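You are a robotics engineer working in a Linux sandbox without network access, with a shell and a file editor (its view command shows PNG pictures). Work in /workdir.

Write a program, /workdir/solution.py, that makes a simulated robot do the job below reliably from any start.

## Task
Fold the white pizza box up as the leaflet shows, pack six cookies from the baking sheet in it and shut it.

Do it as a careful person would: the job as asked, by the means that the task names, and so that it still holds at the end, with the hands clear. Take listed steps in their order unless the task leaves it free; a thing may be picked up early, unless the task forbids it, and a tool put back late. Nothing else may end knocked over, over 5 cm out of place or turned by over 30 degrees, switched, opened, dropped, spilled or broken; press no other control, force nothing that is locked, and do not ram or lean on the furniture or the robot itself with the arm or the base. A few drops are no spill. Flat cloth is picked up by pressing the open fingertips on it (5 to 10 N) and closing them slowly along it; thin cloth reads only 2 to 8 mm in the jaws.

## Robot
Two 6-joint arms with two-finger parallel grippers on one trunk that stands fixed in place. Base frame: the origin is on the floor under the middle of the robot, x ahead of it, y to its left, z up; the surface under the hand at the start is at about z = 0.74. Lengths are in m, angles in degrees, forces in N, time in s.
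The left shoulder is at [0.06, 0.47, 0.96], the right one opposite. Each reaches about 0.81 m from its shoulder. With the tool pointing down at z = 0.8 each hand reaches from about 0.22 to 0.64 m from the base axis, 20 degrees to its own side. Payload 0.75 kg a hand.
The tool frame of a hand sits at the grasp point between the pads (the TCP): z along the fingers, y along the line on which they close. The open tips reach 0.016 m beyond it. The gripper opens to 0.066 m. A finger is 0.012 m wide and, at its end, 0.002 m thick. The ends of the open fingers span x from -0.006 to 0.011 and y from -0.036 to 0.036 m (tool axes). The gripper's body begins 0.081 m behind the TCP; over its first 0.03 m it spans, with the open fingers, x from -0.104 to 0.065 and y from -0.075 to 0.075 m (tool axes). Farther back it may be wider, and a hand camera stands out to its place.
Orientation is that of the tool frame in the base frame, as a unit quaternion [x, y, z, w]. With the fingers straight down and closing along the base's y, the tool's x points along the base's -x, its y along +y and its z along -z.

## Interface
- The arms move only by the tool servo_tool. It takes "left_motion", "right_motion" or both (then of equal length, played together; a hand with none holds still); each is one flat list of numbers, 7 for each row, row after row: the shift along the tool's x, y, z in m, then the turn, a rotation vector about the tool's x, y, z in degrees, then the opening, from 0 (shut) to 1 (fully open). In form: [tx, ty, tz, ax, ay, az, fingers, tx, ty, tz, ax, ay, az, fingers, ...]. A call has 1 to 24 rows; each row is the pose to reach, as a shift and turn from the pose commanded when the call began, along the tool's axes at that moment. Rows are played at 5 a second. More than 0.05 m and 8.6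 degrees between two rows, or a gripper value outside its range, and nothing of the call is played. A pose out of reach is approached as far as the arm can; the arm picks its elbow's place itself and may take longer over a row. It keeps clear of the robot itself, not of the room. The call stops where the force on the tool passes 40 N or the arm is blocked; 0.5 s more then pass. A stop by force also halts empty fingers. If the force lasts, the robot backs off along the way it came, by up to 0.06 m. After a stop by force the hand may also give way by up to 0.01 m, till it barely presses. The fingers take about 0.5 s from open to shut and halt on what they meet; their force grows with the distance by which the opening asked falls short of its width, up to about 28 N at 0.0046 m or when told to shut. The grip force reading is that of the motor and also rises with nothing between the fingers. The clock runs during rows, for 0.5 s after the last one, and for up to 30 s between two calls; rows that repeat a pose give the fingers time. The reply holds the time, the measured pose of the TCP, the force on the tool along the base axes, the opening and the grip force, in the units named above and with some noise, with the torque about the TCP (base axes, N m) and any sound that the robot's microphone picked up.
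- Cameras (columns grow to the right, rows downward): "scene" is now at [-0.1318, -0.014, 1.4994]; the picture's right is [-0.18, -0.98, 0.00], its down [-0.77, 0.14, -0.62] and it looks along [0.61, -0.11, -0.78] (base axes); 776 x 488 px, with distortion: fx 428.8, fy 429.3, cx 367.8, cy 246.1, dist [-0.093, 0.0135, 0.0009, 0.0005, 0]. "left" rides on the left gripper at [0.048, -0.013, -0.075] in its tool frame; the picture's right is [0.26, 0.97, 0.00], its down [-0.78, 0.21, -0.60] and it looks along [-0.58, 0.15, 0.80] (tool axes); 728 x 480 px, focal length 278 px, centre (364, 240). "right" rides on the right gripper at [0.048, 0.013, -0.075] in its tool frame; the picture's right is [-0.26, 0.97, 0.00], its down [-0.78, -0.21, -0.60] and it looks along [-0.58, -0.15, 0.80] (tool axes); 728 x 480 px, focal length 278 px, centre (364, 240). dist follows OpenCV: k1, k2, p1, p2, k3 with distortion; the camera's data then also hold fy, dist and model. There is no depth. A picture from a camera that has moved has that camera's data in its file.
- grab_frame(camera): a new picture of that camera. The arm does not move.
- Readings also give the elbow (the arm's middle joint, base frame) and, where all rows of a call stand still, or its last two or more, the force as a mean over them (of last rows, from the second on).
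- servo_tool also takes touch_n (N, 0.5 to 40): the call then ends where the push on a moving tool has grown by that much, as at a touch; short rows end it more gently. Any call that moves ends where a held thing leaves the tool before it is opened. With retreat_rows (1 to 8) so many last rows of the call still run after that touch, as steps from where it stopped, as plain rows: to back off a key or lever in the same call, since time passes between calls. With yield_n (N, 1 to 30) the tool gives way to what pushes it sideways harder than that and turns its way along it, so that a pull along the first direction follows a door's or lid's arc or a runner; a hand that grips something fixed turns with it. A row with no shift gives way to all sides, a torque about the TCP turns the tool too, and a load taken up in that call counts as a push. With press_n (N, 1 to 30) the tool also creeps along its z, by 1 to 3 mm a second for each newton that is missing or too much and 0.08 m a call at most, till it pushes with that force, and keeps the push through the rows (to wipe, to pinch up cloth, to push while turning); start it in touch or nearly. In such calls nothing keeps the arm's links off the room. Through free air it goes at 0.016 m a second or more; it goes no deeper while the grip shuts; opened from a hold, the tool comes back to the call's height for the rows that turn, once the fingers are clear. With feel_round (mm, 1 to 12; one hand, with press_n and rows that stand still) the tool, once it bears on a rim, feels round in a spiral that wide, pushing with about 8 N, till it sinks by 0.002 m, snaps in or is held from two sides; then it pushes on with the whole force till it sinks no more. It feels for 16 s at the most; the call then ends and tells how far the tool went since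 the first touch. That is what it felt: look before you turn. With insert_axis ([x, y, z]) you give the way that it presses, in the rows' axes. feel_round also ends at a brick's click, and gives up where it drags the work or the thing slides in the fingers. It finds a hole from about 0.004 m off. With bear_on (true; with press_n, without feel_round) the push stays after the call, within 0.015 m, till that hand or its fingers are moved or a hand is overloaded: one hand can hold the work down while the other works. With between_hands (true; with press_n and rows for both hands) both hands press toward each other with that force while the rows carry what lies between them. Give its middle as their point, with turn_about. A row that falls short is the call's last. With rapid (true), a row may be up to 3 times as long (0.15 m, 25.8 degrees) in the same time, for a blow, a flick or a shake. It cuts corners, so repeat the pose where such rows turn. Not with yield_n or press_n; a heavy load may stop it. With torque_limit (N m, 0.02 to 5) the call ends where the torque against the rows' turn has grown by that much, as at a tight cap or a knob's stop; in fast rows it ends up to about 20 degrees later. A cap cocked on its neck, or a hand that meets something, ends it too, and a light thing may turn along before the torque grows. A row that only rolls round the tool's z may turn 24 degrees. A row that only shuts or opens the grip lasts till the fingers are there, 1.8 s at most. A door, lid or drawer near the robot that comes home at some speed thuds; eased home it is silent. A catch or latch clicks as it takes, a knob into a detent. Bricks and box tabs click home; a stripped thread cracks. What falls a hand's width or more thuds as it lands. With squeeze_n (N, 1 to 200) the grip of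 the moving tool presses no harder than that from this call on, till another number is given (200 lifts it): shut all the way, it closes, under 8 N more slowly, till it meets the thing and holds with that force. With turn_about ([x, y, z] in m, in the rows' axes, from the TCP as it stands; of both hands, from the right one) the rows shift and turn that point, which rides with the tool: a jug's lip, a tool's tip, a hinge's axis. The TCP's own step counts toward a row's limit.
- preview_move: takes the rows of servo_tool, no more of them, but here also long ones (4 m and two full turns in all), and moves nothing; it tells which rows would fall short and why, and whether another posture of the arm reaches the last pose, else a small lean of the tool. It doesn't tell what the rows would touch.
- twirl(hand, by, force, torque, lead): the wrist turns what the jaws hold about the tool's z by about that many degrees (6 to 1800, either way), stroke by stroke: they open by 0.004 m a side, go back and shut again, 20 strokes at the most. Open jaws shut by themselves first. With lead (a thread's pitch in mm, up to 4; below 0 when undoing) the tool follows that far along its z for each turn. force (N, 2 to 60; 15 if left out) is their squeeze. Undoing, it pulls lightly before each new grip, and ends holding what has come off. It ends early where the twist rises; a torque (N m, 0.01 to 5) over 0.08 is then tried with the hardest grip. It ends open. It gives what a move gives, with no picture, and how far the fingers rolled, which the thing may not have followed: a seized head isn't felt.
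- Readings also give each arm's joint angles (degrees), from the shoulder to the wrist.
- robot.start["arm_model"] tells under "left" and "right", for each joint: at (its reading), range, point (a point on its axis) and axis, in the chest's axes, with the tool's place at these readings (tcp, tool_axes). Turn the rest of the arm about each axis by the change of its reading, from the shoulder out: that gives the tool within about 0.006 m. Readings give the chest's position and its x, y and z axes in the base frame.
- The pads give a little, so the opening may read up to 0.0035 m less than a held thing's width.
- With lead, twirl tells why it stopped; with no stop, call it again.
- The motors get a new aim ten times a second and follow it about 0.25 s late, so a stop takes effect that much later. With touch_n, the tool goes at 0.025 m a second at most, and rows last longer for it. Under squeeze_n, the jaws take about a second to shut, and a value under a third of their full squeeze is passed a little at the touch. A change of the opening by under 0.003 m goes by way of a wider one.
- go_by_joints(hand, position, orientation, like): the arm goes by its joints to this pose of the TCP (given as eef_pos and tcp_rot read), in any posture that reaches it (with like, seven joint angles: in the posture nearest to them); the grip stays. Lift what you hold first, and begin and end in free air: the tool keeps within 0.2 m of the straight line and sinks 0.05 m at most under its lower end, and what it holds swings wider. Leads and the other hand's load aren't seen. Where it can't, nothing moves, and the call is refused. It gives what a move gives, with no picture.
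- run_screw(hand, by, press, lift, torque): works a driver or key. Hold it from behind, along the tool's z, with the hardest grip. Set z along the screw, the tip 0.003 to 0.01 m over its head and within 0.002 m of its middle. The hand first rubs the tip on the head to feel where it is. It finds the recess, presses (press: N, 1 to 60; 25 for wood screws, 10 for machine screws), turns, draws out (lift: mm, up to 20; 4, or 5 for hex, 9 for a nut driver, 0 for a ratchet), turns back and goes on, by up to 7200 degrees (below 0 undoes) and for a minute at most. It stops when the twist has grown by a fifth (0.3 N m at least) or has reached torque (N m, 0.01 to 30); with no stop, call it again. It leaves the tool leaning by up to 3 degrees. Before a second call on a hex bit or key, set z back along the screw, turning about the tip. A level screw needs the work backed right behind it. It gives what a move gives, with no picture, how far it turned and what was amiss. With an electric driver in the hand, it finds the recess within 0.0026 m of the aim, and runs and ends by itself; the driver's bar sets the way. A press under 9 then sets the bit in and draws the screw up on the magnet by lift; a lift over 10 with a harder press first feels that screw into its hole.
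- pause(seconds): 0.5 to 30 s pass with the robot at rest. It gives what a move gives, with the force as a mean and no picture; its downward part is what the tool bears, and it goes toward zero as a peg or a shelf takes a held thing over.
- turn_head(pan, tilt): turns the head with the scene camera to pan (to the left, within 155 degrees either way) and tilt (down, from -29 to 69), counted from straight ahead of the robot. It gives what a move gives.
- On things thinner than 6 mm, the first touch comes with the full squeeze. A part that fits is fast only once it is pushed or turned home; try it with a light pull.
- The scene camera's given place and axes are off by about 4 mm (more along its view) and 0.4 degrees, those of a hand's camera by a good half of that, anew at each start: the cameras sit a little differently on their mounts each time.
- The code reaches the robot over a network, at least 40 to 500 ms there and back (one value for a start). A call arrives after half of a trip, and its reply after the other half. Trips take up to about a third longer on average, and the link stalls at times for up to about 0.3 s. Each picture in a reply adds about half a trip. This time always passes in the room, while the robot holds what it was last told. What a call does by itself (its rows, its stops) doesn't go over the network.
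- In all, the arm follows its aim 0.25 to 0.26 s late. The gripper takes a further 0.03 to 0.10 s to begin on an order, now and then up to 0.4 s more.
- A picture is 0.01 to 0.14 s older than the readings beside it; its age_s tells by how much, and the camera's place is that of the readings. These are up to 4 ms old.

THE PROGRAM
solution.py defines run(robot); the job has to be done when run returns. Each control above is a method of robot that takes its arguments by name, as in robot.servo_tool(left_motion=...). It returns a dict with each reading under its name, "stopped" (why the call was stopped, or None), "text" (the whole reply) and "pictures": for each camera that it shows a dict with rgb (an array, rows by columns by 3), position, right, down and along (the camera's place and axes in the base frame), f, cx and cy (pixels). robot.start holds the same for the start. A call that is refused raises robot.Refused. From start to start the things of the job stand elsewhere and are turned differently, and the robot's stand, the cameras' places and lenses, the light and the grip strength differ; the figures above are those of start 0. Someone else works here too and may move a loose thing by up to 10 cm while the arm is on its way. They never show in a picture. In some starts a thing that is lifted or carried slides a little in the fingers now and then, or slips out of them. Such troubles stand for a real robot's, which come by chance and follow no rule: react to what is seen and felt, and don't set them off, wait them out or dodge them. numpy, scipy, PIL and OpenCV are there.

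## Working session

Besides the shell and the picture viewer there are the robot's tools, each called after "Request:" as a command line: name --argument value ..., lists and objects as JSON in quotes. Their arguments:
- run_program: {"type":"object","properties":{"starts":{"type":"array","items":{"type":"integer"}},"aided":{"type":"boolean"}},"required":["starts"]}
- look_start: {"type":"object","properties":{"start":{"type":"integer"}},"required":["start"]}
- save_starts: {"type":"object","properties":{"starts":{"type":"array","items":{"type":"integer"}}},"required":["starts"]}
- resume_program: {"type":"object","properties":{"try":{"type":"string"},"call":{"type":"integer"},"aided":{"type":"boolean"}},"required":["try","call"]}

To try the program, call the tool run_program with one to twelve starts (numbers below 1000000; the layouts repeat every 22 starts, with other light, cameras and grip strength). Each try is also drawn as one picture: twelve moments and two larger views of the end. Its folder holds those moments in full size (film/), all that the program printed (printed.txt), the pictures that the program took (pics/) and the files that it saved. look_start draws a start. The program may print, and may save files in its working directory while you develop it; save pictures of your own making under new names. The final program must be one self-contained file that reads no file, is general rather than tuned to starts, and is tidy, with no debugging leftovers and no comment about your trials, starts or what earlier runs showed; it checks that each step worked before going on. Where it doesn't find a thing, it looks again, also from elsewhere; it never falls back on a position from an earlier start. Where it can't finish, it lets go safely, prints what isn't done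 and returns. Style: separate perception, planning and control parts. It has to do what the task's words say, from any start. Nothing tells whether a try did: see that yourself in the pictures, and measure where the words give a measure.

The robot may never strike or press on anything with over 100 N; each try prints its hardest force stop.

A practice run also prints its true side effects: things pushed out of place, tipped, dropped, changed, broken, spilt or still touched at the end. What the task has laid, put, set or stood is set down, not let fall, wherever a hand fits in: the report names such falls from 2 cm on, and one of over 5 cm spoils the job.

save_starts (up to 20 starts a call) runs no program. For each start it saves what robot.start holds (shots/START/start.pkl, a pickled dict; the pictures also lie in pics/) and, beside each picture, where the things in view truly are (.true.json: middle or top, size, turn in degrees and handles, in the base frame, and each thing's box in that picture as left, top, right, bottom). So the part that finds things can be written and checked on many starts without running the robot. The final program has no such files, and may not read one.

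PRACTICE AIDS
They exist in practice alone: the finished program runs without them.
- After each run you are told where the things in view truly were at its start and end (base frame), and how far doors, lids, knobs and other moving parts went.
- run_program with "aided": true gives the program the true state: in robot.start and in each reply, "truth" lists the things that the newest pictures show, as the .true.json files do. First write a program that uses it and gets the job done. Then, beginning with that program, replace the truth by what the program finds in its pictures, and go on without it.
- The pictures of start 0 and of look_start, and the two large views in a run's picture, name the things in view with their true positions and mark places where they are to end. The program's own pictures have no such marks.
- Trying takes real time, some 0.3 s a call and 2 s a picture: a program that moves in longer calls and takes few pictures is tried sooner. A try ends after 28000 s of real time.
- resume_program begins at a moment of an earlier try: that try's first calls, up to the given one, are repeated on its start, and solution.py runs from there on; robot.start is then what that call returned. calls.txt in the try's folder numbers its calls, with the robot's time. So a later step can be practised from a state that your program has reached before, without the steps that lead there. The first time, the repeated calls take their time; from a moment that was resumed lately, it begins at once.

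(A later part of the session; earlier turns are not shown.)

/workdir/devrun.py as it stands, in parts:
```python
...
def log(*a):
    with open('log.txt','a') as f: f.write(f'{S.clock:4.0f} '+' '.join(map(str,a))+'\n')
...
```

View /workdir/v/a.png

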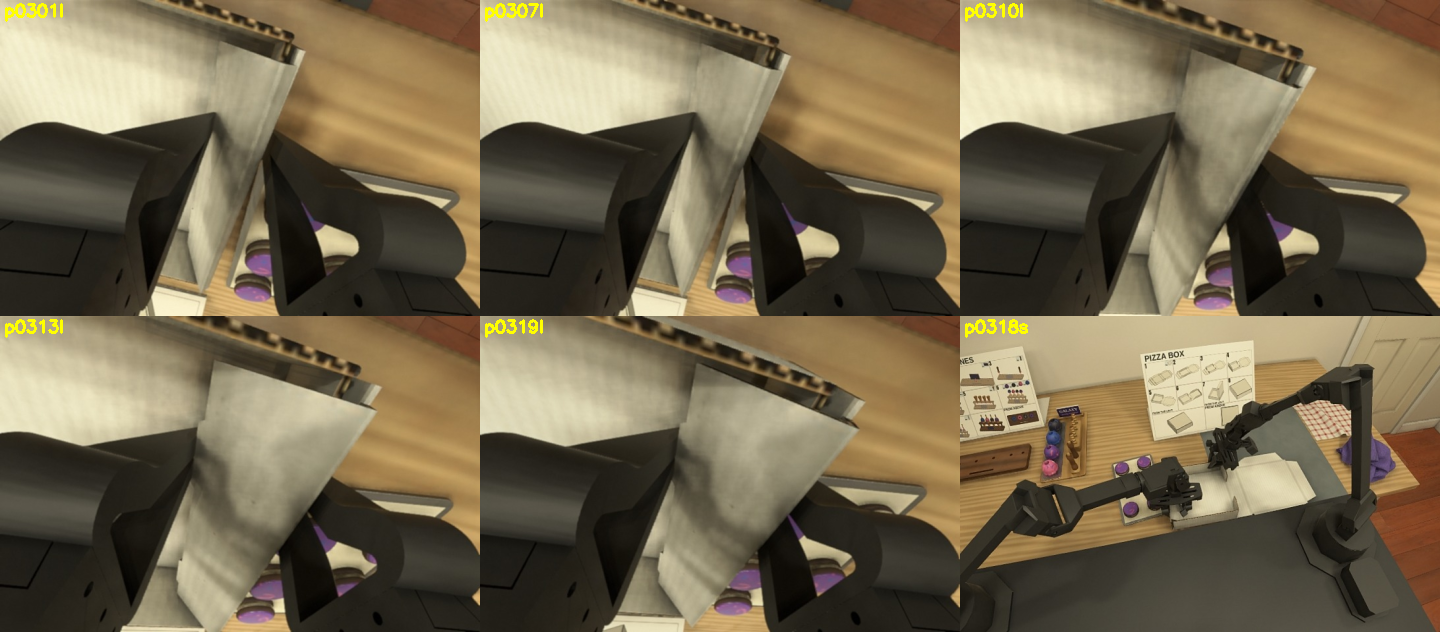

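```bash
cd /workdir && for r in 063_start31 063_start30 063_start33 063_start29 063_start35 063_start23 063_start27 063_start41 065_start31 065_start27; do echo "== $r"; grep -E "STOP.*left hand.*held|#[0-9]+ [lr] \[" runs/$r/log.txt | grep -m2 -B1 -A4 STOP | sed -E 's/stopped in //; s/\(left hand.*//; s/\([0-9]+,-?[0-9]+,[0-9]+\) .*//; s/ +/ /g; s/#[0-9]+ //' | awk '{printf "%s |", $0}'; echo; done | cut -c1-620; grep -m1 "held thing" runs/065_start30/log.txt; sed -n 1,3p runs/065_start30/calls.txt | cut -c1-300
```

```text
== 063_start31
 684 l [55 -83 29] e [5 10 2] F [2 -4 6] w45  | 686 STOP row 5  | 686 l [54 -92 16] e [5 5 -7] F [-7 7 -1] w29  | 688 l [57 -91 19] e [5 1 -4] F [5 -2 -0] w28  | 691 l [53 -92 25] e [-9 -6 16] F [9 -7 6] w28  | 693 l [54 -90 13] e [-6 -4 4] F [-1 -2 5] w28  |
== 063_start30
 672 l [59 -92 25] e [5 3 -1] F [3 -4 5] w48  | 675 STOP row 5  | 675 l [63 -96 17] e [9 3 -6] F [-5 9 0] w27  | 678 l [62 -100 24] e [1 -3 1] F [-0 2 1] w20  | 681 l [57 -94 21] e [-5 -2 11] F [6 -10 8] w28  | 684 STOP row 2  | 684 l [57 -95 8] e [-4 -1 -1] F [-5 8 2] w28  | 686 l [58 -94 13] e [-3 -1 3] F [-8 12 -4] w28  | 689 l [58 -101 15] e [-2 1 5] F [-7 11 -4] w15  | 692 l [57 -104 15] e [0 -1 -0] F [-3 5 -3] w8  |
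== 063_start33

== 063_start29
 646 l [60 -99 28] e [0 1 1] F [2 -4 6] w47  | 649 STOP row 5  | 649 l [65 -101 21] e [7 4 -2] F [0 0 1] w29  | 651 l [67 -100 21] e [3 1 -2] F [1 1 -4] w28  | 654 l [61 -99 21] e [-7 -2 11] F [-0 -1 7] w28  | 657 STOP row 2  | 657 l [62 -100 9] e [-3 -1 -0] F [-0 1 2] w30  | 659 STOP row 2  | 659 l [63 -99 10] e [-0 -1 0] F [4 -5 -1] w29  | 662 STOP row 2  |
== 063_start35
 654 l [56 -86 15] e [-5 -1 6] F [-2 3 0] w23  | 655 STOP row 2  | 655 r [-81 -85 50] e [-1 2 -1] F [1 1 2] w0  | 657 STOP row 2  | 657 r [-82 -87 89] e [-2 -1 9] F [4 3 -1] w0  | 690 r [-98 59 22] e [0 -1 1] F [-2 -2 14] w2  | 695 l [49 -130 76] e [2 0 3] F [-1 -1 2] w66  | 700 l [48 -79 39] e [-0 -0 7] F [6 -14 15] w37  |
== 063_start23

== 063_start27
 672 l [50 -87 29] e [-1 1 2] F [0 -3 8] w48  | 673 STOP row 5  | 673 l [54 -88 20] e [3 3 -2] F [-3 8 2] w28  | 675 l [54 -88 26] e [1 -2 3] F [4 -5 0] w28  | 678 STOP row 8  | 678 l [51 -88 16] e [-4 1 7] F [-1 4 -0] w28  | 680 l [53 -87 18] e [-4 0 8] F [3 -8 2] w27  | 681 l [55 -88 11] e [-2 0 1] F [-1 0 5] w27  | 684 l [55 -95 11] e [1 3 1] F [-4 7 -3] w9  |
== 063_start41
 608 l [45 -86 29] e [-1 2 3] F [1 -1 8] w48  | 610 STOP row 5  | 610 l [50 -87 18] e [2 2 -5] F [-5 7 2] w28  | 612 l [49 -87 21] e [0 -5 -2] F [2 -2 -1] w28  | 615 l [49 -88 22] e [-2 3 12] F [1 -3 8] w28  | 617 STOP row 2  | 617 l [50 -87 8] e [-2 1 -2] F [0 -2 0] w28  | 619 l [50 -87 11] e [0 -1 1] F [-4 6 -5] w28  | 622 l [51 -95 15] e [-2 3 4] F [-4 6 -4] w9  | 628 l [50 -95 16] e [-0 0 2] F [-3 4 -5] w9  |
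== 065_start31
 628 l [55 -83 28] e [5 8 1] F [4 -5 7] w46  | 630 STOP row 5  | 632 r [-95 55 21] e [-0 -0 -0] F [2 3 21] w2  | 632 l [55 -92 15] e [5 4 -8] F [-4 3 -0] w26  | 634 l [59 -91 19] e [7 4 -4] F [6 -3 -0] w27  | 637 l [48 -92 7] e [-4 -3 -2] F [7 -4 6] w27  |
== 065_start27
 617 l [51 -87 30] e [-1 1 3] F [2 -4 7] w48  | 618 STOP row 5  | 620 r [-94 58 22] e [0 -1 -0] F [3 2 22] w2  | 620 l [53 -88 15] e [2 1 -8] F [-5 10 -2] w27  | 621 l [54 -90 18] e [2 -1 -5] F [3 -3 1] w27  | 624 l [51 -87 11] e [-1 -4 1] F [3 -6 7] w28  |
 659 STOP stopped in row 1 (left hand): the held thing left the tool; the commanded pose is now the measured one
1 3.6 s servo_tool
2 6.5 s servo_tool
3 8.0 s turn_head
```

```bash
cd /workdir && grep "look#" runs/065_start30/log.txt | awk '$1>694 && $1<760' | cut -c1-110; ./rl 065_start30 2 26; ./rl 065_start30 3 20; ./lk 065_start23 1 22
```

```text
 714  look#355 m0.73 (313,-154,179)[-3 4 0] fw=44 wt=47 iw=55 | 
 731  look#358r m0.71 (313,-154,180)[-3 4 1] fw=45/51 wt=45/21 iw=53/71 rfe=92/88 ls=85/80 | 
 740  look#365r m0.74 (314,-167,174)[-3 5 0] wt=43/21 iw=52/71 rfe=95/88 | [-1 0 0][-0.0 -0.0 0.0]
 749  look#369r m0.76 (314,-167,174)[-3 5 0] iw=51/71 | [-1 -0 1][-0.1 -0.1 0.2]
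 756  look#376 m0.68 (314,-167,174)[-3 4 0] iw=50/70 ls=83/92 | 
== 065_start30
 740 > roll_front
 756 #374 r [-93 50 21] e [0 -1 0] F [-0 1 15] w2 fw=50 iw=70
 756 plan roll l (0,0.05,1,-15) c6
 763 #378 l [55 -104 65] e [0 -0 -2] F [1 -0 3] w66 fw=50 wt=21 iw=71 rfe=88
 768 #383 l [49 -98 42] e [-8 -6 -0] F [3 -8 5] w66 fw=22 wt=36 iw=116 rfe=89
 771 #386 l [56 -105 35] e [-0 4 4] F [-3 2 4] w56 fw=8 wt=32 iw=118 rfe=88
 774 #389 l [57 -112 24] e [0 -1 0] F [2 -7 4] w37 fw=8 wt=36 iw=122 rfe=88
 776 #392 l [57 -114 21] e [1 -2 -2] F [1 -8 5] w27 fw=10 wt=36 iw=125 rfe=88
 779 #395 l [57 -105 10] e [1 2 1] F [2 -5 4] w27 fw=18 wt=37 iw=141 rfe=88
 781 #398 l [57 -105 9] e [1 1 -1] F [1 -5 3] w26 fw=17 wt=36 iw=143 rfe=88
 784 #401 l [61 -110 12] e [3 4 2] F [-3 11 -0] w6 fw=14 wt=33 iw=140 rfe=84
 787 #404 l [61 -104 13] e [-1 -0 1] F [-1 6 0] w2 fw=18 wt=31 iw=136 rfe=90
 787 shut l 2.1
 789 #407 l [60 -93 8] e [2 -1 -1] F [1 -4 2] w29 fw=14 wt=29 iw=141 rfe=89
 792 #410 l [60 -93 8] e [1 -1 -2] F [3 -7 3] w29 fw=14 wt=30 iw=141 rfe=89
 795 #413 l [58 -104 7] e [-1 -2 -3] F [-2 7 -2] w6 fw=21 wt=21 iw=81 rfe=89 lfe=91
 797 #416 l [58 -104 8] e [-0 -1 0] F [-3 7 -1] w2 fw=21 wt=21 iw=81 rfe=90 lfe=91
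 797 shut l 2.0
 800 #419 l [60 -92 9] e [1 -1 -1] F [4 -9 1] w30 fw=21 wt=19 iw=78 rfe=89 lfe=91
 802 #422 l [59 -89 8] e [0 2 -1] F [-3 8 -2] w30 fw=21 wt=19 iw=78 rfe=92 lfe=91
 805 #425 l [58 -101 12] e [-1 0 2] F [-4 8 -3] w6 fw=21 wt=19 iw=78 rfe=93 lfe=91
== 065_start30
 911 > roll_front
 926 #481 r [-93 48 21] e [-1 -1 0] F [-1 -2 8] w2 lfe=89
 926 plan roll l (0,0.02,1,-30) c12
 933 #485 l [28 -108 51] e [3 2 0] F [1 1 3] w66 fw=17 wt=25 iw=103 rfe=88 lfe=89
 940 #490 l [21 -81 39] e [-5 -3 -3] F [2 -8 2] w66 fw=25 wt=30 iw=130 rfe=90 lfe=90
 942 #493 l [22 -90 41] e [-4 5 9] F [-4 9 0] w55 fw=6 wt=25 iw=116 rfe=88 lfe=90
 945 #496 l [23 -95 28] e [-3 2 3] F [-3 -1 6] w36 fw=6 wt=23 iw=124 rfe=88 lfe=90
 947 #499 l [23 -99 23] e [-1 -2 -0] F [-2 -0 5] w26 fw=6 wt=22 iw=125 rfe=88 lfe=90
 950 #502 l [24 -94 4] e [-0 -4 -6] F [-1 -3 4] w27 fw=6 wt=28 iw=138 rfe=88 lfe=90
 952 #505 l [25 -94 7] e [0 -3 -3] F [1 -9 3] w27 fw=8 iw=134 rfe=88 lfe=90
 955 #508 l [32 -98 10] e [7 3 -0] F [-2 7 -3] w7 fw=19 wt=22 iw=85 rfe=93 lfe=90
 958 #511 l [32 -98 10] e [0 0 0] F [-1 5 1] w0 fw=19 wt=22 iw=85 rfe=96 lfe=90
 958 shut l 0.5
 960 #514 l [26 -93 4] e [2 -2 -6] F [3 -10 1] w30 fw=19 wt=19 iw=81 rfe=88 lfe=89
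 962 #517 l [24 -89 12] e [-0 1 2] F [-3 11 -3] w30 fw=19 wt=19 iw=81 rfe=88 lfe=89
== 065_start23
 695 plan lock r (-0.08,30,15,1) c1
 704 r [-81 -91 70] e [0 1 -1] F [1 2 2] w0 fw=91 wt=59 iw=121
 704 look#389r m0.74 (366,-96,174)[3 -6 -0]t2 wt=90/59 iw=88/121/88/90/90 BAD 
 707 r [-83 -92 60] e [0 -3 4] F [-1 -2 4] w0 fw=90 wt=59 iw=120
 708 r [-84 -91 57] e [0 -1 1] F [1 0 3] w0 fw=90 wt=60 iw=120
 710 l [51 -96 16] e [-1 3 4] F [-0 2 -4] w8 fw=90 wt=60 iw=120
 712 r [-85 -89 51] e [-1 1 -0] F [4 4 15] w0 fw=90 wt=60 iw=119
 713 r [-85 -90 51] e [-1 1 -0] F [3 2 22] w0 fw=90 wt=60 iw=119
 715 r [-86 -90 51] e [-1 1 -0] F [5 5 29] w0 fw=90 wt=61 iw=119
 717 l [51 -96 17] e [-0 -0 1] F [-2 1 -3] w8 fw=90 wt=61 iw=118
 719 r [-86 -90 50] e [-1 1 -1] F [-1 1 32] w0 fw=90 wt=62 iw=118
 720 l [50 -95 18] e [0 0 0] F [1 -2 -3] w14 fw=89 wt=70 iw=104
 722 r [-82 -90 49] e [3 -0 -2] F [6 4 30] w0 fw=89 wt=71 iw=104
 724 l [50 -97 18] e [-1 0 1] F [-2 -0 0] w8 fw=90 wt=71 iw=109
 726 shut l 8.2
 727 r [-85 -86 78] e [0 3 -3] F [0 -1 -4] w0 fw=90 wt=70 iw=110
 727 look#428r m0.76 (361,-95,175)[-2 -4 -0] wt=90/70 iw=88/110/90/90 
 727 plan lock r (-0.08,30,15,1) c1
 730 r [-80 -91 70] e [-1 0 -1] F [-2 -0 3] w0 fw=90 wt=70 iw=110
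 730 look#433r m0.76 (362,-95,175)[-1 -4 -0] wt=91/70 iw=89/110/90/90 
 733 r [-79 -93 56] e [1 1 -0] F [6 5 2] w0 fw=90 wt=70 iw=111
 734 l [49 -97 21] e [-1 1 3] F [1 -2 -1] w8 fw=90 wt=69 iw=111
```

```bash
cd /workdir && for r in 063 065; do for s in 31 30 33 29 35 23 27 41; do f=runs/${r}_start$s/log.txt; t=$(grep -n "> roll_front" $f | head -1 | cut -d: -f1); echo -n "$r $s: "; tail -n +$t $f | grep -m1 "plan wall" | awk '{printf "%s ", $5}'; tail -n +$t $f | grep -E "#[0-9]+ l \[" | head -5 | sed -E 's/.* e (\[[^]]*\]).*\) /\1 /; s/fw=[0-9]+ //; s/ lfe=[0-9]+//; s/ rfe=[0-9]+//' | awk '{printf "%s | ", $0}'; echo; done; done | cut -c1-230
```

```text
063 31: (ls,0.055,1,-3,25) [-2 1 -3] wt=1 iw=1 ls=92 | [-2 -9 2] wt=6 iw=5 ls=92 | [-7 -9 3] wt=22 iw=13 ls=92 rs=80 | [-7 -4 5] wt=62 iw=21 ls=92 rs=84 | [5 10 2] wt=69 iw=46 ls=92 rs=87 | 
063 30: (ls,0.055,1,-3,25) [2 -4 -3] wt=1 iw=1 ls=92 | [-6 -3 0] wt=5 iw=4 ls=92 rs=79 | [-5 1 6] wt=28 iw=14 ls=92 rs=79 | [-3 3 6] wt=55 iw=28 ls=92 rs=83 | [5 3 -1] wt=90 iw=30 ls=92 rs=90 | 
063 33: (ls,0.055,1,-3,25) [-3 -2 1] wt=1 iw=1 ls=92 | [-0 -3 -1] wt=5 iw=4 ls=92 | [-3 1 6] wt=28 iw=14 ls=92 rs=79 | [-2 4 5] wt=52 iw=32 ls=92 rs=82 | [-1 1 1] wt=71 iw=49 ls=92 rs=87 | 
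063 29: (ls,0.055,1,-3,25) [-1 1 -1] wt=1 iw=1 ls=92 | [-2 -4 -1] wt=4 iw=3 ls=92 | [-4 -0 5] wt=28 iw=14 ls=92 rs=80 | [-2 3 3] wt=63 iw=24 ls=92 rs=84 | [0 1 1] wt=80 iw=39 ls=92 rs=88 | 
063 35: (ls,0.055,1,-3,25) [0 1 3] wt=1 iw=1 ls=92 | [-1 -2 -2] wt=4 iw=3 ls=92 rs=79 | [-1 2 6] wt=27 iw=14 ls=92 rs=79 | [-1 4 4] wt=60 iw=26 ls=92 rs=84 | [-1 1 1] wt=81 iw=40 ls=92 rs=90 | 
063 23: (ls,0.055,1,-3,25) [2 1 -1] wt=1 iw=1 ls=92 | [-2 -3 -1] wt=4 iw=3 ls=92 | [-3 1 4] wt=29 iw=14 ls=92 rs=80 | [-3 3 4] wt=61 iw=25 ls=92 rs=84 | [-3 0 0] wt=85 iw=36 ls=92 rs=90 | 
063 27: (ls,0.055,1,-3,25) [-2 -0 -1] wt=1 iw=1 ls=92 | [-3 -4 -3] wt=5 iw=4 ls=92 | [-3 3 6] wt=28 iw=14 ls=92 rs=79 | [-1 3 4] wt=59 iw=25 ls=92 rs=84 | [-1 1 2] wt=87 iw=30 ls=92 rs=90 | 
063 41: (ls,0.055,1,-3,25) [-0 2 -2] wt=1 iw=1 ls=92 | [-1 -4 1] wt=4 iw=3 ls=92 rs=79 | [-1 1 5] wt=27 iw=14 ls=92 rs=79 | [-1 5 4] wt=59 iw=25 ls=92 rs=84 | [-1 2 3] wt=86 iw=30 ls=92 rs=90 | 
065 31: (ls,0.055,1,-3,25) [3 1 0] wt=1 iw=1 ls=92 | [-7 -9 0] wt=6 iw=6 ls=92 | [-6 -8 3] wt=25 iw=13 ls=92 rs=80 | [-2 2 5] wt=66 iw=20 ls=92 rs=85 | [5 8 1] wt=69 iw=47 ls=92 rs=87 | 
065 30: (ls,0.055,1,-3,25) [1 3 -2] wt=1 iw=1 ls=92 | [-2 -4 -2] wt=5 iw=4 ls=92 rs=79 | [-3 2 5] wt=28 iw=14 ls=92 rs=79 | [-2 4 4] wt=45 iw=41 ls=92 rs=81 | [-2 1 4] wt=40 iw=79 ls=92 rs=83 | 
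065 33: (ls,0.055,1,-3,25) [3 0 -4] wt=1 iw=1 ls=92 | [-4 -4 4] wt=4 iw=3 ls=92 | [-5 0 5] wt=28 iw=14 ls=92 rs=80 | [-4 2 4] wt=61 iw=21 ls=92 rs=84 | [-0 -0 2] wt=91 iw=25 ls=92 rs=90 | 
065 29: (ls,0.055,1,-3,25) [0 -2 -3] wt=1 iw=1 ls=92 | [-2 -3 -0] wt=4 iw=3 ls=92 | [-4 1 5] wt=28 iw=14 ls=92 rs=80 | [-3 3 4] wt=63 iw=21 ls=92 rs=84 | [-0 1 2] wt=74 iw=43 ls=92 rs=88 | 
065 35: (ls,0.055,1,-3,25) [2 -1 -1] wt=1 iw=1 ls=92 | [-3 -3 -1] wt=4 iw=3 ls=92 rs=80 | [-4 1 6] wt=27 iw=14 ls=92 rs=80 | [-2 3 3] wt=67 iw=20 ls=92 rs=85 | [-2 1 2] wt=87 iw=32 ls=92 rs=90 | 
065 23: (ls,0.055,1,-3,25) [1 -1 -2] wt=1 iw=1 ls=92 | [-2 -2 -1] wt=4 iw=3 ls=92 rs=78 | [-2 2 4] wt=30 iw=14 ls=92 rs=78 | [-2 2 2] wt=41 iw=50 ls=92 rs=81 | [4 2 -1] wt=39 iw=86 ls=92 rs=84 | 
065 27: (ls,0.055,1,-3,25) [-1 -2 -2] wt=1 iw=1 ls=92 | [-1 -4 -2] wt=5 iw=4 ls=92 rs=80 | [-1 3 6] wt=28 iw=14 ls=92 rs=80 | [-1 4 5] wt=57 iw=27 ls=92 rs=83 | [-1 1 3] wt=81 iw=37 ls=92 rs=90 | 
065 41: (ls,0.055,1,-3,25) [1 -1 -3] wt=1 iw=1 ls=92 | [-0 -1 -1] wt=4 iw=3 ls=92 rs=80 | [-2 2 6] wt=26 iw=14 ls=92 rs=80 | [-2 3 6] wt=59 iw=23 ls=92 rs=83 | [-2 0 2] wt=82 iw=39 ls=92 rs=90 | 
```

```bash
cd /workdir && cat lg2; awk '$1>=1420' runs/065_start29/log.txt | grep -v "plan " | sed -E 's/ +/ /g; s/\|.*//; s/#[0-9]+ //' | cut -c1-120 | head -60
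```

```text
#!/bin/bash
# lg2 RUN from_time to_time
for f in $(ls -d /workdir/runs/$1); do echo "== $f"; awk -v a=${2:-0} -v b=${3:-99999} '$1>=a && $1<=b' $f/log.txt | grep -v "${4:-seat rise\|sight [rl] \|^ *[0-9]*     \[}" | sed -E 's/stopped in //; s/\(the readings.*//; s/; the commanded.*//; s/ +/ /g; s/folding the //' | cut -c1-130; done
1420 lookm0.65 (475,-73,181)[-6 11 1] BAD 
1420 count 6 ['[-52 27]', '[-51 -37]', '[4 54]', '[58 31]', '[9 -14]', '[53 -37]']
1420 ## shutting the lid
1420 > anchor
1425 look#771l m0.63 (475,-72,181)[-6 12 1] wt=98/94 BAD 
1430 > raise_lid
1433 look#777r m0.62 (475,-73,181)[-6 11 1] wt=100/94 rfe=82/90 ls=95/91 BAD 
1439 shut r 2.4
1460 lookm0.63 (476,-72,181)[-6 12 -0] wt=100/94 bw=27 l=2 lf=64 rfe=83/90 BAD 
1460 > sweep_lid
1465 r [-31 336 71] e [3 1 -2] F [-0 -0 2] w0 (482,-84,181) l=-1 lf=63 llw=95
1469 r [-35 206 185] e [-1 1 1] F [-3 -0 -3] w0 (482,-84,181) l=3 lf=63 llw=95
1473 r [-36 76 176] e [-2 1 -2] F [6 3 1] w0 (482,-84,181) l=8 lf=63 llw=95 rlw=90
1476 r [-35 19 124] e [-1 2 2] F [5 4 2] w0 (482,-84,181) l=45 lf=63 llw=95
1478 l [6 -185 125] e [-0 2 3] F [-5 4 -2] w0 (482,-84,181) bw=90 l=45 lf=63 llw=95 rlw=90
1481 r [-34 -5 90] e [-0 1 0] F [5 4 2] w0 (482,-84,181) bw=90 l=67 lf=63 llw=95 rlw=90
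1481 > tuck_lid
1485 l [58 -78 142] e [2 -1 3] F [-2 4 2] w52 (482,-84,181) bw=90 l=67 lf=63 llw=95 rlw=90
1485 look#803l m0.68 (476,-71,181)[-6 13 -0] wt=100/94 bw=88/90 l=71/67 lf=62/63 lbe=85/90 BAD 
1490 l [56 -82 132] e [-0 -2 -4] F [2 -2 1] w52 (482,-84,181) bw=90 l=68 lf=63 llw=95 rlw=90
1492 l [56 -91 96] e [-0 2 1] F [-8 10 -1] w52 (482,-84,181) l=71 lf=63 llw=95
1494 l [56 -93 95] e [0 0 -0] F [-5 7 -1] w52 (482,-84,181) l=71 lf=63 llw=95
1496 r [-31 52 113] e [3 -2 -0] F [-7 -3 -2] w0 (482,-84,181) l=71 lf=63 llw=95
1501 r [7 126 50] e [0 -1 -0] F [-1 0 2] w60 (482,-84,181) bw=90 lf=63
1503 r [6 122 33] e [-0 -0 -0] F [5 2 0] w60 (482,-84,181) bw=90 lf=63
1505 r [6 101 36] e [-0 4 -1] F [4 3 0] w60 (482,-82,181) bw=90 lf=63
1507 r [6 99 38] e [-1 0 0] F [6 3 0] w60 (483,-80,181) bw=90 l=70 lf=63
1510 l [52 -83 86] e [-5 -7 -2] F [6 -9 0] w52 (483,-80,181) bw=90 lf=74
1512 l [52 -75 80] e [-6 -8 -1] F [6 -14 3] w53 (484,-80,181) bw=88 lf=70
1514 l [52 -74 79] e [-8 -3 -2] F [-3 -2 2] w53 (486,-83,181) bw=87 lf=64
1517 l [59 -72 71] e [3 0 -2] F [-8 5 0] w53 (484,-82,182) bw=87 lf=50
1519 l [59 -72 72] e [3 2 6] F [-7 6 -0] w53 (484,-82,182) bw=87 lf=50
1522 l [66 -70 70] e [9 12 6] F [-6 8 -1] w66 (484,-82,182) bw=90 lf=49 rlw=90
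1525 l [61 -90 58] e [6 4 -3] F [-7 10 -2] w66 (483,-80,182) bw=90 lf=53
1528 l [56 -95 54] e [-0 0 2] F [-6 10 -1] w66 (483,-79,181) bw=90 lf=52
1530 l [56 -95 49] e [-1 0 8] F [6 -8 14] w66 (484,-79,181) bw=90 lf=36
1533 l [57 -96 49] e [-1 5 8] F [3 -3 20] w66 (484,-79,181) bw=90 lf=38
1536 l [57 -100 48] e [0 6 7] F [5 -6 18] w66 (483,-77,181) bw=91 lf=34
1559 l [57 -104 104] e [2 -8 -24] F [-0 1 -2] w66 (481,-73,181) bw=86 l=73 lf=50
1562 r [6 133 117] e [1 -3 -1] F [-1 0 -3] w60 (481,-73,181) bw=86 l=73 lf=50 rlw=90
1569 lookm0.60 (474,-59,181)[-7 13 0] bw=52 l=49/52 lf=58/50 BAD 
1569 > anchor
1579 look#874l m0.61 (474,-60,181)[-7 12 0] wt=100/93 rfe=84/90 ls=95/90 BAD 
1584 > sweep_lid
1591 r [-32 166 62] e [2 4 0] F [-1 -0 1] w0 (481,-73,181) bw=51 l=52 llw=94
1594 r [-37 122 50] e [-3 1 -1] F [-2 0 -3] w0 (481,-73,181) bw=55 l=52 llw=94
1596 r [-35 109 56] e [-1 1 -1] F [-1 -0 -3] w0 (481,-73,181) bw=67 l=54 llw=94
1598 r [-35 94 59] e [-1 0 0] F [5 3 2] w0 (481,-73,181) bw=76 l=59 llw=94
1600 l [36 -188 124] e [-2 -0 1] F [-4 3 -2] w0 (481,-73,181) bw=77 l=59 llw=94
1602 r [-35 84 58] e [-1 3 0] F [4 3 3] w0 (481,-72,181) bw=86 l=61 lf=50 llw=94
1602 > tuck_lid
1606 l [60 -74 161] e [3 1 -4] F [6 -8 -2] w48 (481,-72,181) bw=87 l=61 lf=50 llw=94 rlw=90
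1606 look#895l m0.66 (475,-60,181)[-6 12 0] bw=86/87 l=62/61 lf=57/50 ls=94/90 BAD 
1610 l [57 -71 171] e [1 -0 1] F [7 -9 -3] w48 (481,-72,181) bw=87 l=61 lf=50 llw=94 rlw=90
1614 l [54 -93 102] e [-2 2 5] F [-6 9 -0] w48 (481,-72,181) bw=85 l=75 lf=55
1616 l [56 -96 94] e [-0 -1 -3] F [1 -2 1] w48 (481,-72,181) bw=86 l=77 lf=55
1618 r [-33 136 82] e [2 -7 -0] F [-7 -1 -2] w0 (481,-72,181) bw=86 l=78 lf=55
1626 r [5 127 50] e [1 -1 0] F [-1 -1 1] w60 (481,-72,181) bw=86 lf=55
1628 r [4 124 33] e [-1 1 0] F [3 2 2] w60 (481,-72,181) bw=86 lf=55
1630 r [5 101 35] e [-0 3 -2] F [6 5 1] w60 (481,-70,181) bw=89 lf=55
```

```bash
cd /workdir && for s in 29 27 33 35 23 41 31; do echo -n "$s: "; grep "look#" runs/065_start$s/log.txt | awk '$1>600' | sed -E 's/ *([0-9]+) +look#([0-9]+[lr]?) m0.([0-9]+) \([^)]*\)(\[[^]]*\])?.*/\2 \4/' | awk 'NR%3==0{printf "%s%s,%s ", $1,$2,$3}'; echo; done | cut -c1-420; sed -n 1,290p src/b_perception.py
```

```text
29: 282r[-7,11 333r[-8,9 381r[-8,11 413r[-8,11 433r[-6,11 449r[-8,11 468r[-8,10 491r[-8,11 511r[-6,11 536r[-6,11 559r[-6,11 578r[-7,11 599[-7,11 628l[-6,10 655[-6,11 686r[-6,11 712[-6,11 740r[-6,11 768[-6,11 786[-6,12 874l[-7,12 967l[-6,11 1000l[-7,13 
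27: 355r[-1,-4 403r[-1,-4 424r[-1,-3 453r[-2,-4 467r[-1,-3 497r[-1,-3 512r[-2,-4 534r[-1,-3 564r[-1,-3 579r[-1,-3 599r[-1,-2 626[-1,-3 656l[-1,-3 683[-1,-4 709[-1,-3 729[-1,-3 753r[-1,-4 769r[-2,-4 858[-2,-5 
33: 373r[2,-2 392r[3,-0 414r[2,-1 427r[2,-1 461r[2,-0 479r[4,-1 503r[3,-0 524r[5,-1 536[5,0 565l[4,0 592[4,-0 622r[4,-1 648[4,-0 678l[4,-1 705[4,-1 727r[4,-1 744r[4,-3 832[5,-3 
35: 382l[2,-5 396r[1,-5 427r[2,-6 441r[0,-6 463r[1,-6 492r[1,-6 505r[1,-4 536r[1,-4 550r[2,-6 570l[2,-5 595[3,-6 625l[2,-5 652[3,-5 674l[2,-5 704l[2,-4 
23: 315l[-1,-3 332l[-1,-4 428r[-2,-4 472r[-1,-2 503r[-2,-3 518r[-2,-4 539r[-2,-3 562r[-0,-3 583r[-1,-3 605r[-1,-4 625r[-0,-5 644[-0,-5 671l[-1,-4 698[-1,-4 729[-1,-2 749[-1,-2 778[-1,-2 795[-1,-2 817l[-1,-3 850l[-1,-3 
41: 362r[4,-4 386r[2,-2 407r[1,-3 421r[2,-2 449r[3,-3 479r[3,-2 499r[5,-2 524r[5,-2 547r[4,-1 562r[4,-1 582l[4,-1 608[5,-2 637r[5,-3 664[5,-2 694l[5,-2 721[4,-1 743l[4,-2 779[4,0 866[4,0 
31: 287l[-0,0 376l[-0,1 394r[-1,1 414r[-0,1 448r[0,0 471r[0,1 491r[-0,0 516r[-1,0 546r[0,0 575r[1,0 592r[0,0 609[1,0 624r[0,-0 635r[1,0 653r[0,-0 670[1,-0 683r[0,-0 706r[1,0 719r[-1,1 753r[-1,1 779r[-0,0 804r[-1,0 830r[-1,1 843r[-1,1 865r[0,1 885r[-0,0 898r[1,1 917r[-1,0 944[-0,0 977[-0,-0 997[-0,-1 1026r[-0,-1 1052[-0,-1 1074r[-1,-1 1091r[-0,-0 

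# ============================================================================
# Perception
# ============================================================================

class View:
    """One picture, with the best known place of its camera and how unsure that is (m, degrees)."""

    def __init__(self, picture, position, axes, slack):
        self.position, self.axes, self.slack = position, axes, slack
        self.focal = picture["f"]
        self.centre = vec(picture["cx"], picture["cy"]) - 0.5
        self.rgb = np.ascontiguousarray(picture["rgb"])
        if "dist" in picture:
            self.rgb = self.straightened(picture)
        shade = cv2.GaussianBlur(np.log(self.rgb[..., ::2].astype(np.float32) + 12), (0, 0), 0.6)
        self.slopes = np.dstack([cv2.Sobel(shade, -1, 1, 0), cv2.Sobel(shade, -1, 0, 1)]) / 4
        light = self.rgb.max(2)
        arms = (light < 0.3 * np.percentile(light[::4, ::4], 98)).astype(np.uint8)
        grain = np.ones((5, 5) if "dist" in picture else (11, 11))
        arms = cv2.morphologyEx(arms, cv2.MORPH_OPEN, grain)
        if position[0] < PLATE_EDGE:
            grid = np.mgrid[:arms.shape[0], :arms.shape[1]][::-1].transpose(1, 2, 0)
            arms |= self.on_plane(grid, PLATE_TOP)[..., 0] < PLATE_EDGE + 4 * MM
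        self.clear = 1 - cv2.dilate(arms, np.ones((7, 7))).astype(np.float32)

    def straightened(self, picture):
        (cx, cy), f = self.centre, self.focal
        lens = np.array([[f, 0, cx], [0, picture["fy"], cy], [0, 0, 1]])
        ideal = np.array([[f, 0, cx], [0, f, cy], [0, 0, 1]])
        maps = cv2.initUndistortRectifyMap(lens, np.array(picture["dist"]), None, ideal,
                                           self.rgb.shape[1::-1], cv2.CV_32FC1)
        return cv2.remap(self.rgb, *maps, cv2.INTER_CUBIC)

    def project(self, points):
        local = (points - self.position) @ self.axes
        depth = np.maximum(local[..., 2], 1e-3)
        return local[..., :2] / depth[..., None] * self.focal + self.centre, depth

    def ray(self, pixels):
        flat = (pixels - self.centre) / self.focal
        return unit(np.concatenate([flat, np.ones_like(flat[..., :1])], -1) @ self.axes.T)

    def on_plane(self, pixels, height):
        rays = self.ray(pixels)
        return self.position + rays * ((height - self.position[2]) / np.minimum(rays[..., 2:], -1e-3))

    def shows(self, points):
        pixels, depth = self.project(points)
        return (sample(self.clear, pixels[:, None])[:, 0] > 0.5) & (depth > 0.03)


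def sample(image, pixels):
    if not pixels.size:
        return np.zeros(pixels.shape[:2] + image.shape[2:])
    return cv2.remap(image, pixels.astype(np.float32), None, cv2.INTER_LINEAR)


def trace_blank(step=7):
    """Points along the blank's edges: place, outward direction, panel, and the panel beyond a crease or -1."""
    rows = []

    def trace(outline, own, creases):
        for a, b in zip(np.array(outline, float), np.roll(outline, -1, 0)):
            length = np.linalg.norm(b - a)
            out = vec(b[1] - a[1], a[0] - b[0]) / length
            beyond = [n for n in creases if abs(dot(out, rot_z(PANELS[n].heading)[:2, 0])) > 0.99
                      and abs(dot(out, a - PANELS[n].hinge)) < 1]
            count = round(length / (step * (1.6 if beyond else 1)))
            if beyond != [own]:
                rows.extend([*(a + (b - a) * (i + 0.5) / count) * MM, 0, *out, 0, NAMES.index(own),
                             NAMES.index(beyond[0]) if beyond else -1] for i in range(count))

    for name, panel in PANELS.items():
        trace(panel.outline, name, [n for n in CREASES if name in (n, PANELS[n].parent)])
    for x in (-71, 34.5):
        trace([(x, -96.7), (x, -92.5), (x + 36.5, -92.5), (x + 36.5, -96.7)], "bottom", [])
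    rows = np.array(rows)
    return rows[:, :3], rows[:, 3:6], rows[:, 6].astype(int), rows[:, 7].astype(int)


def fence_panels():
    """Each panel as half planes (a, b, c), with a x + b y < c inside."""
    fences = np.zeros((len(NAMES), 7, 3)) + [0, 0, 1]
    for i, panel in enumerate(PANELS.values()):
        corners = np.array(panel.outline) * MM
        out = unit((np.roll(corners, -1, 0) - corners)[:, ::-1] * [1, -1])
        fences[i, :len(corners)] = np.c_[out, dot(out, corners)]
    return fences


EDGE_POINT, EDGE_OUT, EDGE_PANEL, EDGE_BEYOND = trace_blank()
FENCES = fence_panels()
MOVES_WITH = np.array([[crease in ancestry(name) for crease in CREASES] for name in NAMES])

# `across` points from the white face over the edge; `cut` edges are darker than the face beside them.
Edges = namedtuple("Edges", "point across pixel normal depth cut weight panel")


def crossings(view, points, own, origins, axes):
    """Whether another panel hides each point, and whether one lies behind it."""
    eye = np.einsum("pij,pi->pj", axes, view.position - origins)[:, None]
    local = (points[None] - origins[:, None]) @ axes
    ray = unit(eye - local)
    reach = -local[..., 2] / np.where(np.abs(ray[..., 2]) < 1e-6, 1e-6, ray[..., 2])
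    hit = local[..., :2] + reach[..., None] * ray[..., :2]
    outside = (hit @ FENCES[..., :2].transpose(0, 2, 1) - FENCES[:, None, :, 2]).max(2)
    other = (np.arange(len(NAMES))[:, None, None] != own).all(2)
    return (other & (outside < MM) & (reach > MM / 3)).any(0), (other & (outside < 0) & (reach < -MM)).any(0)


def expected_edges(view, box, skip=(), masked=True):
    """The edges that this view should show of the box, without the panels that ride on the creases in `skip`."""
    origins, axes = box.frames()
    loose = MOVES_WITH[:, [CREASES.index(name) for name in skip]].any(1)
    pick = ~loose[EDGE_PANEL] & ((EDGE_BEYOND < 0) | ~loose[EDGE_BEYOND])
    panel, beyond = EDGE_PANEL[pick], EDGE_BEYOND[pick]
    point = np.einsum("nij,nj->ni", axes[panel], EDGE_POINT[pick]) + origins[panel]
    out = np.einsum("nij,nj->ni", axes[panel], EDGE_OUT[pick])
    onward = np.einsum("nij,nj->ni", axes[beyond], EDGE_OUT[pick])
    face = axes[panel][..., 2]
    sight = unit(view.position - point)
    across = cross(cross(face, out), sight)
    length = np.linalg.norm(across, axis=1)
    across = unit(across) * np.sign(dot(across, out))[:, None]
    crease = beyond >= 0
    cut = ~crease & (dot(out, sight) > 0.12)
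    offset = np.where(crease, 1.3, np.abs(dot(face, across)) * np.where(dot(out, sight) > 0, -1, 1))
    shift = across * (offset * HALF_CARD)[:, None]
    hidden, white = crossings(view, point - shift * cut[:, None], np.c_[panel, beyond], origins, axes)
    keep = ~hidden & (length > 0.3) & (~crease | (dot(onward, across) < -0.1) & (dot(out, across) > 0.1))
    if masked:
        keep &= view.shows(point)
    weight = length * np.where(white & ~cut, 0.25, np.where(crease, 0.7, 1))
    far = keep & cut & white
    point = np.r_[(point + shift)[keep], (point - shift)[far]]
    across = np.r_[across[keep], -across[far]]
    pixel, depth = view.project(point)
    return Edges(point, across, pixel, unit(across @ view.axes[:, :2]), depth,
                 *(np.r_[column[keep], column[far]] for column in (cut, weight, panel)))


def contrast(slopes, normal, cut):
    """The step from card to what lies beyond: darker in blue, or of another hue where no cut edge shows."""
    red = -(slopes[..., 0] * normal[..., 0] + slopes[..., 2] * normal[..., 1])
    blue = -(slopes[..., 1] * normal[..., 0] + slopes[..., 3] * normal[..., 1])
    return np.maximum(blue, np.where(cut, 0, np.abs(blue - red)))


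def belief(step):
    return step ** 2 / (step ** 2 + 0.11 ** 2)


def profiles(view, edges, reach):
    """The contrast along each edge's normal, out to `reach` pixels either way."""
    offsets = np.arange(-math.ceil(reach), math.ceil(reach) + 1.0)
    pixels = edges.pixel[:, None] + offsets[:, None] * edges.normal[:, None]
    steps = contrast(sample(view.slopes, pixels), edges.normal[:, None], edges.cut[:, None])
    return offsets, steps * sample(view.clear, pixels)


def reach_in(view, edges, blur):
    """An error of `blur` metres in pixels."""
    return np.clip(blur * view.focal / edges.depth, 1.2, 16)


def support(views, box, blur=MM, skip=()):
    """For each panel, the weight of its edges that the pictures bear out and of all that they should show."""
    found, shown = np.zeros((2, len(NAMES)))
    for view in views:
        edges = expected_edges(view, box, skip)
        reach = reach_in(view, edges, blur)
        offsets, steps = profiles(view, edges, 1.5 * reach.max(initial=1))
        best = (belief(steps) * np.exp(-0.5 * (offsets / reach[:, None]) ** 2)).max(1)
        found += np.bincount(edges.panel, best * edges.weight, len(NAMES))
        shown += np.bincount(edges.panel, edges.weight, len(NAMES))
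    return found, shown


def merit(views, box, blur=MM, skip=()):
    found, shown = support(views, box, blur, skip)
    return found.sum() - 0.35 * shown.sum()


def bears_out(view, box, least, share):
    found, shown = (part.sum() for part in support([view], box))
    return found >= max(least, share * shown)


def edge_equations(view, box, blur, skip):
    """Offsets of the seen edges (m), their weights, and their slopes by box pose, creases and camera pose."""
    edges = expected_edges(view, box, skip)
    reach = reach_in(view, edges, blur)
    offsets, steps = profiles(view, edges, 2 * reach.max(initial=1) + 1)
    peak = (steps[:, 1:-1] >= steps[:, :-2]) & (steps[:, 1:-1] >= steps[:, 2:])
    worth = peak * belief(steps[:, 1:-1] * 0.5) * np.exp(-0.5 * (offsets[1:-1] / reach[:, None]) ** 2)
    rows, best = np.arange(len(steps)), worth.argmax(1) + 1
    before, top, after = (steps[rows, best + i] for i in (-1, 0, 1))
    shift = offsets[best] + np.clip(0.5 * (before - after) / np.minimum(before - 2 * top + after, -1e-6), -0.5, 0.5)
    seen = view.ray(edges.pixel + shift[:, None] * edges.normal)
    lever = edges.point - view.position
    gap = dot(seen, edges.across) * np.linalg.norm(lever, axis=1)
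    noise = np.hypot(0.6 * edges.depth / view.focal, max(0.6 * MM, blur / 3))
    weight = edges.weight * belief(top) * (worth.max(1) > 0.02) / (noise ** 2 + gap ** 2) / 3
    degree = math.radians(1)
    by_pose = np.c_[edges.across[:, :2], cross(edges.point - box.middle, edges.across)[:, 2] * degree]
    by_crease = np.stack([cross(edges.across, edges.point - point) @ axes[:, 1] * degree
                          for point, axes in map(box.hinge, CREASES)], 1) * MOVES_WITH[edges.panel]
    by_camera = -np.c_[edges.across, cross(lever, edges.across) * degree]
    return gap, weight, np.c_[by_pose, by_crease], by_camera


def fit_box(views, box, freedom, blurs, skip=(), play=(0.02, 0.02, 4)):
    """Pull the box and the cameras onto the seen edges; `freedom` is how far each crease may be off.

    Returns the box and the spread that is left in x, y, yaw and each crease.
    """
    own = 3 + len(CREASES)
    spreads = np.r_[play, [freedom.get(name, 0.01) for name in CREASES],
                    np.concatenate([np.repeat(view.slack, 3) for view in views])]
    change = np.zeros(len(spreads))
    for blur in blurs:
        normal, pull = np.diag(spreads ** -2.0), -change / spreads ** 2
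        for i, view in enumerate(views):
            gap, weight, by_box, by_camera = edge_equations(view, box, blur, skip)
            slopes = np.zeros((len(gap), len(spreads)))
            slopes[:, :own], slopes[:, own + 6 * i:own + 6 * i + 6] = by_box, by_camera
            normal += slopes.T @ (slopes * weight[:, None])
            pull += slopes.T @ (weight * gap)
        step = np.linalg.solve(normal, pull)
        change += step
        box = Box(box.x + step[0], box.y + step[1], box.yaw + step[2],
                  {name: max(box.angles[name] + d, -8) for name, d in zip(CREASES, step[3:own])})
        for view, d in zip(views, step[own:].reshape(-1, 6)):
            view.position, view.axes = view.position + d[:3], turn(d[3:]) @ view.axes
    spread = np.sqrt(np.diag(np.linalg.inv(normal)))
    return box, dict(zip(["x", "y", "yaw"] + CREASES, spread))


def search_box(view, box, radius, yaws, skip=(), count=3):
    """The likeliest places for a box of this shape within `radius` of where it was."""
    maps = np.array([cv2.dilate(belief(contrast(view.slopes, vec(cos(h), sin(h)).astype(np.float32), False)),
                                np.ones((4, 4))) for h in range(0, 360, 30)])
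    maps = (maps - 0.4) * view.clear
    maps[:, [0, -1]] = maps[:, :, [0, -1]] = 0
    height, width = view.clear.shape
    line = np.arange(-radius, radius + MM, 6 * MM)
    shifts = np.array([(x, y, 0) for x in line for y in line if math.hypot(x, y) <= radius + MM])
    moved = (shifts @ view.axes).astype(np.float32).T[..., None]
    results = []
    for yaw in yaws:
        edges = expected_edges(view, box.placed(box.x, box.y, yaw), skip, masked=False)
        pick = np.flatnonzero(edges.weight > 0.4)[::3]
        x, y, z = moved + ((edges.point[pick] - view.position) @ view.axes).astype(np.float32).T[:, None]
        column = np.clip(x / z * view.focal + float(view.centre[0] + 1), 0, width - 1).astype(np.int32)
        row = np.clip(y / z * view.focal + float(view.centre[1] + 1), 0, height - 1).astype(np.int32)
        heading = np.rint(np.degrees(np.arctan2(*edges.normal[pick].T[::-1])) / 30).astype(np.int32) % 12
        votes = maps.take((heading * height + row) * width + column) @ edges.weight[pick]
        results += [(votes[i], box.x + shifts[i, 0], box.y + shifts[i, 1], yaw) for i in np.argsort(-votes)[:8]]
    places = []
    for _, x, y, yaw in sorted(results, reverse=True):
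        if all(math.hypot(x - p.x, y - p.y) + abs(yaw - p.yaw) * 3 * MM > 0.02 for p in places):
            places.append(box.placed(x, y, yaw))
            if len(places) == count:
                break
    return places


Sighting = namedtuple("Sighting", "box views spread match")


def locate(views, places, freedom, skip):
    """The best fit of the box's steady panels, starting from each of these places."""
    fits = []
    for box in places:
        trial = [copy.copy(view) for view in views]
        box, _ = fit_box(trial[:1], box, {}, vec(8, 5, 3) * MM, skip)
        trial[0] = copy.copy(views[0])
        box, spread = fit_box(trial, box, freedom, vec(5, 3, 2) * MM, skip)
        found, shown = (part.sum() for part in support(trial, box, 1.5 * MM, skip))
        fits.append((found - 0.35 * shown, Sighting(box, trial, spread, found / (shown + 8))))
    return max(fits, key=lambda fit: fit[0])[1]


def track(views, box, guesses=(), give=3.0):
    """Find the box again in new views, of which the first is the scene camera's.

    Each entry of `guesses` lists other angles for some creases; the best of each list is taken.
    Creases that have been bent may be `give` degrees off.
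    """
```

```bash
cd /workdir && cat > tk <<'EOF'
#!/bin/bash
f=/workdir/runs/$1/log.txt; t=$(grep -n "> tuck_lid" $f | sed -n ${2:-1}p | cut -d: -f1); echo "== $1"; tail -n +$t $f | head -${3:-24} | sed -E 's/stopped in //; s/; the commanded.*//; s/\([0-9]+,(-?[0-9]+),[0-9]+\) /y\1 /; s/ [rl]lw=[0-9]+//g; s/ +/ /g; s/\|.*//; s/^ ?[0-9]+ //' | grep -v "> tuck" | cut -c1-100
EOF
chmod +x tk; ./tk 065_start33 1 22; ./tk 065_start27 1 24 | tail -16; ./tk 065_start29 1 16 | awk '{printf "%s ", $1}'; echo; ./tk 065_start29 2 24 | tail -16
```

```text
== 065_start33
#768 l [49 -69 143] e [2 0 2] F [6 -10 -1] w45 y-134 bw=90 l=68 lf=61
look#771l m0.67 (453,-135,186)[4 -1 1] bw=91/90 l=68/68 lf=59/61 ls=95/90 
#773 l [46 -70 138] e [-0 0 -0] F [-3 6 1] w45 y-134 bw=90 l=68 lf=61
#776 l [48 -84 95] e [1 -1 -2] F [0 1 -1] w45 y-134 l=72 lf=61
#779 l [46 -81 104] e [-1 2 7] F [5 -8 -1] w45 y-134 l=69 lf=61
#782 r [-45 65 111] e [-0 -2 -2] F [-6 -1 -3] w0 y-134 l=69 lf=60
#785 r [-6 141 54] e [-0 -0 4] F [-1 -0 2] w60 y-134 bw=90 lf=60
#788 r [-5 135 31] e [1 -1 -2] F [-0 -1 2] w60 y-134 bw=90 lf=60
#791 r [-5 111 36] e [0 2 -2] F [4 2 2] w60 y-134 bw=90 l=69 lf=61
#794 r [-5 111 37] e [0 2 -1] F [2 2 -2] w60 y-134 bw=90 l=69 lf=61
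#797 l [43 -76 80] e [-3 -6 -10] F [4 -11 1] w45 y-134 bw=90 lf=72
#800 l [44 -62 82] e [-4 -1 -1] F [6 -14 1] w46 y-135 bw=87 lf=101
#803 l [43 -62 86] e [-2 -1 3] F [-7 9 0] w46 y-134 bw=87 l=77 lf=97
#806 l [43 -65 73] e [-1 -1 -1] F [-1 -2 4] w46 y-135 bw=87 lf=98
#809 l [43 -66 65] e [0 -0 -1] F [-0 -4 3] w45 y-135 bw=87 lf=95
#812 l [49 -63 64] e [9 6 1] F [-7 12 -1] w60 y-131 bw=87 lf=90
#815 l [43 -77 61] e [3 2 2] F [-4 11 -2] w66 y-130 bw=87 lf=90
#818 l [43 -81 49] e [2 0 -1] F [2 -2 1] w66 y-130 bw=88 lf=90
#821 l [40 -81 39] e [-1 0 1] F [-1 2 3] w66 y-130 bw=87 lf=87
#825 l [35 -84 117] e [-5 -4 -2] F [-0 -0 -3] w66 y-129 bw=88 l=93 lf=86
#828 r [-3 142 118] e [0 -5 2] F [-1 -1 -3] w60 y-129 bw=88 l=94 lf=86
#814 r [-1 136 34] e [-1 -0 1] F [3 2 2] w60 y-105 bw=90 lf=80
#817 r [-1 113 37] e [-1 3 -1] F [3 5 0] w60 y-104 bw=90 lf=80
#820 r [-1 113 38] e [-1 1 0] F [4 4 1] w60 y-103 bw=90 lf=80
#823 l [48 -62 85] e [-4 -5 -0] F [5 -8 1] w57 y-103 bw=90 l=73 lf=85
#826 l [47 -54 79] e [-5 -3 -1] F [5 -9 -0] w57 y-103 bw=90 l=74 lf=102
#829 l [47 -53 80] e [-3 -1 1] F [-8 8 -2] w57 y-103 bw=90 l=74 lf=107
#832 l [48 -54 75] e [-2 0 4] F [-6 4 1] w57 y-103 bw=90 l=75 lf=107
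#835 l [49 -56 63] e [-0 -0 -2] F [-2 -0 4] w58 y-103 bw=90 lf=107
#838 l [59 -60 61] e [11 7 -2] F [-6 9 -1] w66 y-103 bw=90 lf=95
#841 l [54 -78 63] e [4 2 1] F [-5 9 -2] w66 y-102 bw=90 lf=95
#844 l [49 -83 52] e [-0 0 -0] F [-1 2 2] w66 y-102 bw=90 lf=94
#847 l [49 -85 42] e [-0 -2 1] F [-1 1 2] w66 y-102 bw=90 lf=91
#851 l [47 -87 119] e [-2 -2 -3] F [-1 1 -2] w66 y-102 bw=90 l=91
#854 r [2 140 117] e [3 -4 -1] F [0 -1 -3] w60 y-102 bw=87 lf=89
look#858 m0.76 (413,-107,179)[-2 -5 -1] bw=88/87 l=90 lf=90 rbe=81/90 lbe=82/89 
!! Done: the box is folded, packed with six cookies and shut.
== #800 look#803l #805 #808 #811 #814 #817 #820 #823 #826 #829 #832 #835 #838 #841 
#913 r [4 124 33] e [-1 1 0] F [3 2 2] w60 y-72 bw=86 lf=55
#916 r [5 101 35] e [-0 3 -2] F [6 5 1] w60 y-70 bw=89 lf=55
#919 r [4 101 37] e [-1 1 -0] F [-1 1 -2] w60 y-68 bw=90 lf=55
#922 l [55 -81 88] e [-2 -4 -1] F [5 -9 1] w48 y-68 bw=89 lf=72
#925 l [53 -74 81] e [-6 -6 -1] F [6 -11 1] w49 y-68 bw=88 lf=64
#928 l [51 -72 84] e [-6 -2 2] F [5 -12 2] w49 y-70 bw=87 l=84 lf=64
#931 l [55 -75 75] e [-0 -1 1] F [-8 5 -1] w49 y-71 bw=87 lf=57
#934 l [56 -75 68] e [1 1 1] F [-2 -4 5] w49 y-71 bw=87 lf=44
#937 l [63 -74 67] e [9 9 3] F [-7 8 -0] w64 y-70 bw=90 lf=44
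#940 l [61 -89 58] e [5 4 -3] F [-6 9 -2] w64 y-68 bw=90 lf=53
#943 l [58 -93 54] e [2 2 2] F [-4 9 -1] w65 y-67 bw=90 lf=52
#946 l [56 -94 50] e [-0 1 9] F [6 -8 15] w64 y-67 bw=90 lf=39
#949 l [56 -95 49] e [-0 6 8] F [4 -4 20] w65 y-67 bw=90 lf=40
#952 l [56 -99 48] e [-0 5 7] F [9 -9 20] w65 y-64 bw=90 lf=34
#956 l [54 -104 102] e [-1 -12 -26] F [-0 1 -3] w64 y-58 bw=86 l=75 lf=50
#959 r [5 137 120] e [3 -4 3] F [-1 -1 -3] w60 y-58 bw=86 l=74 lf=50
```

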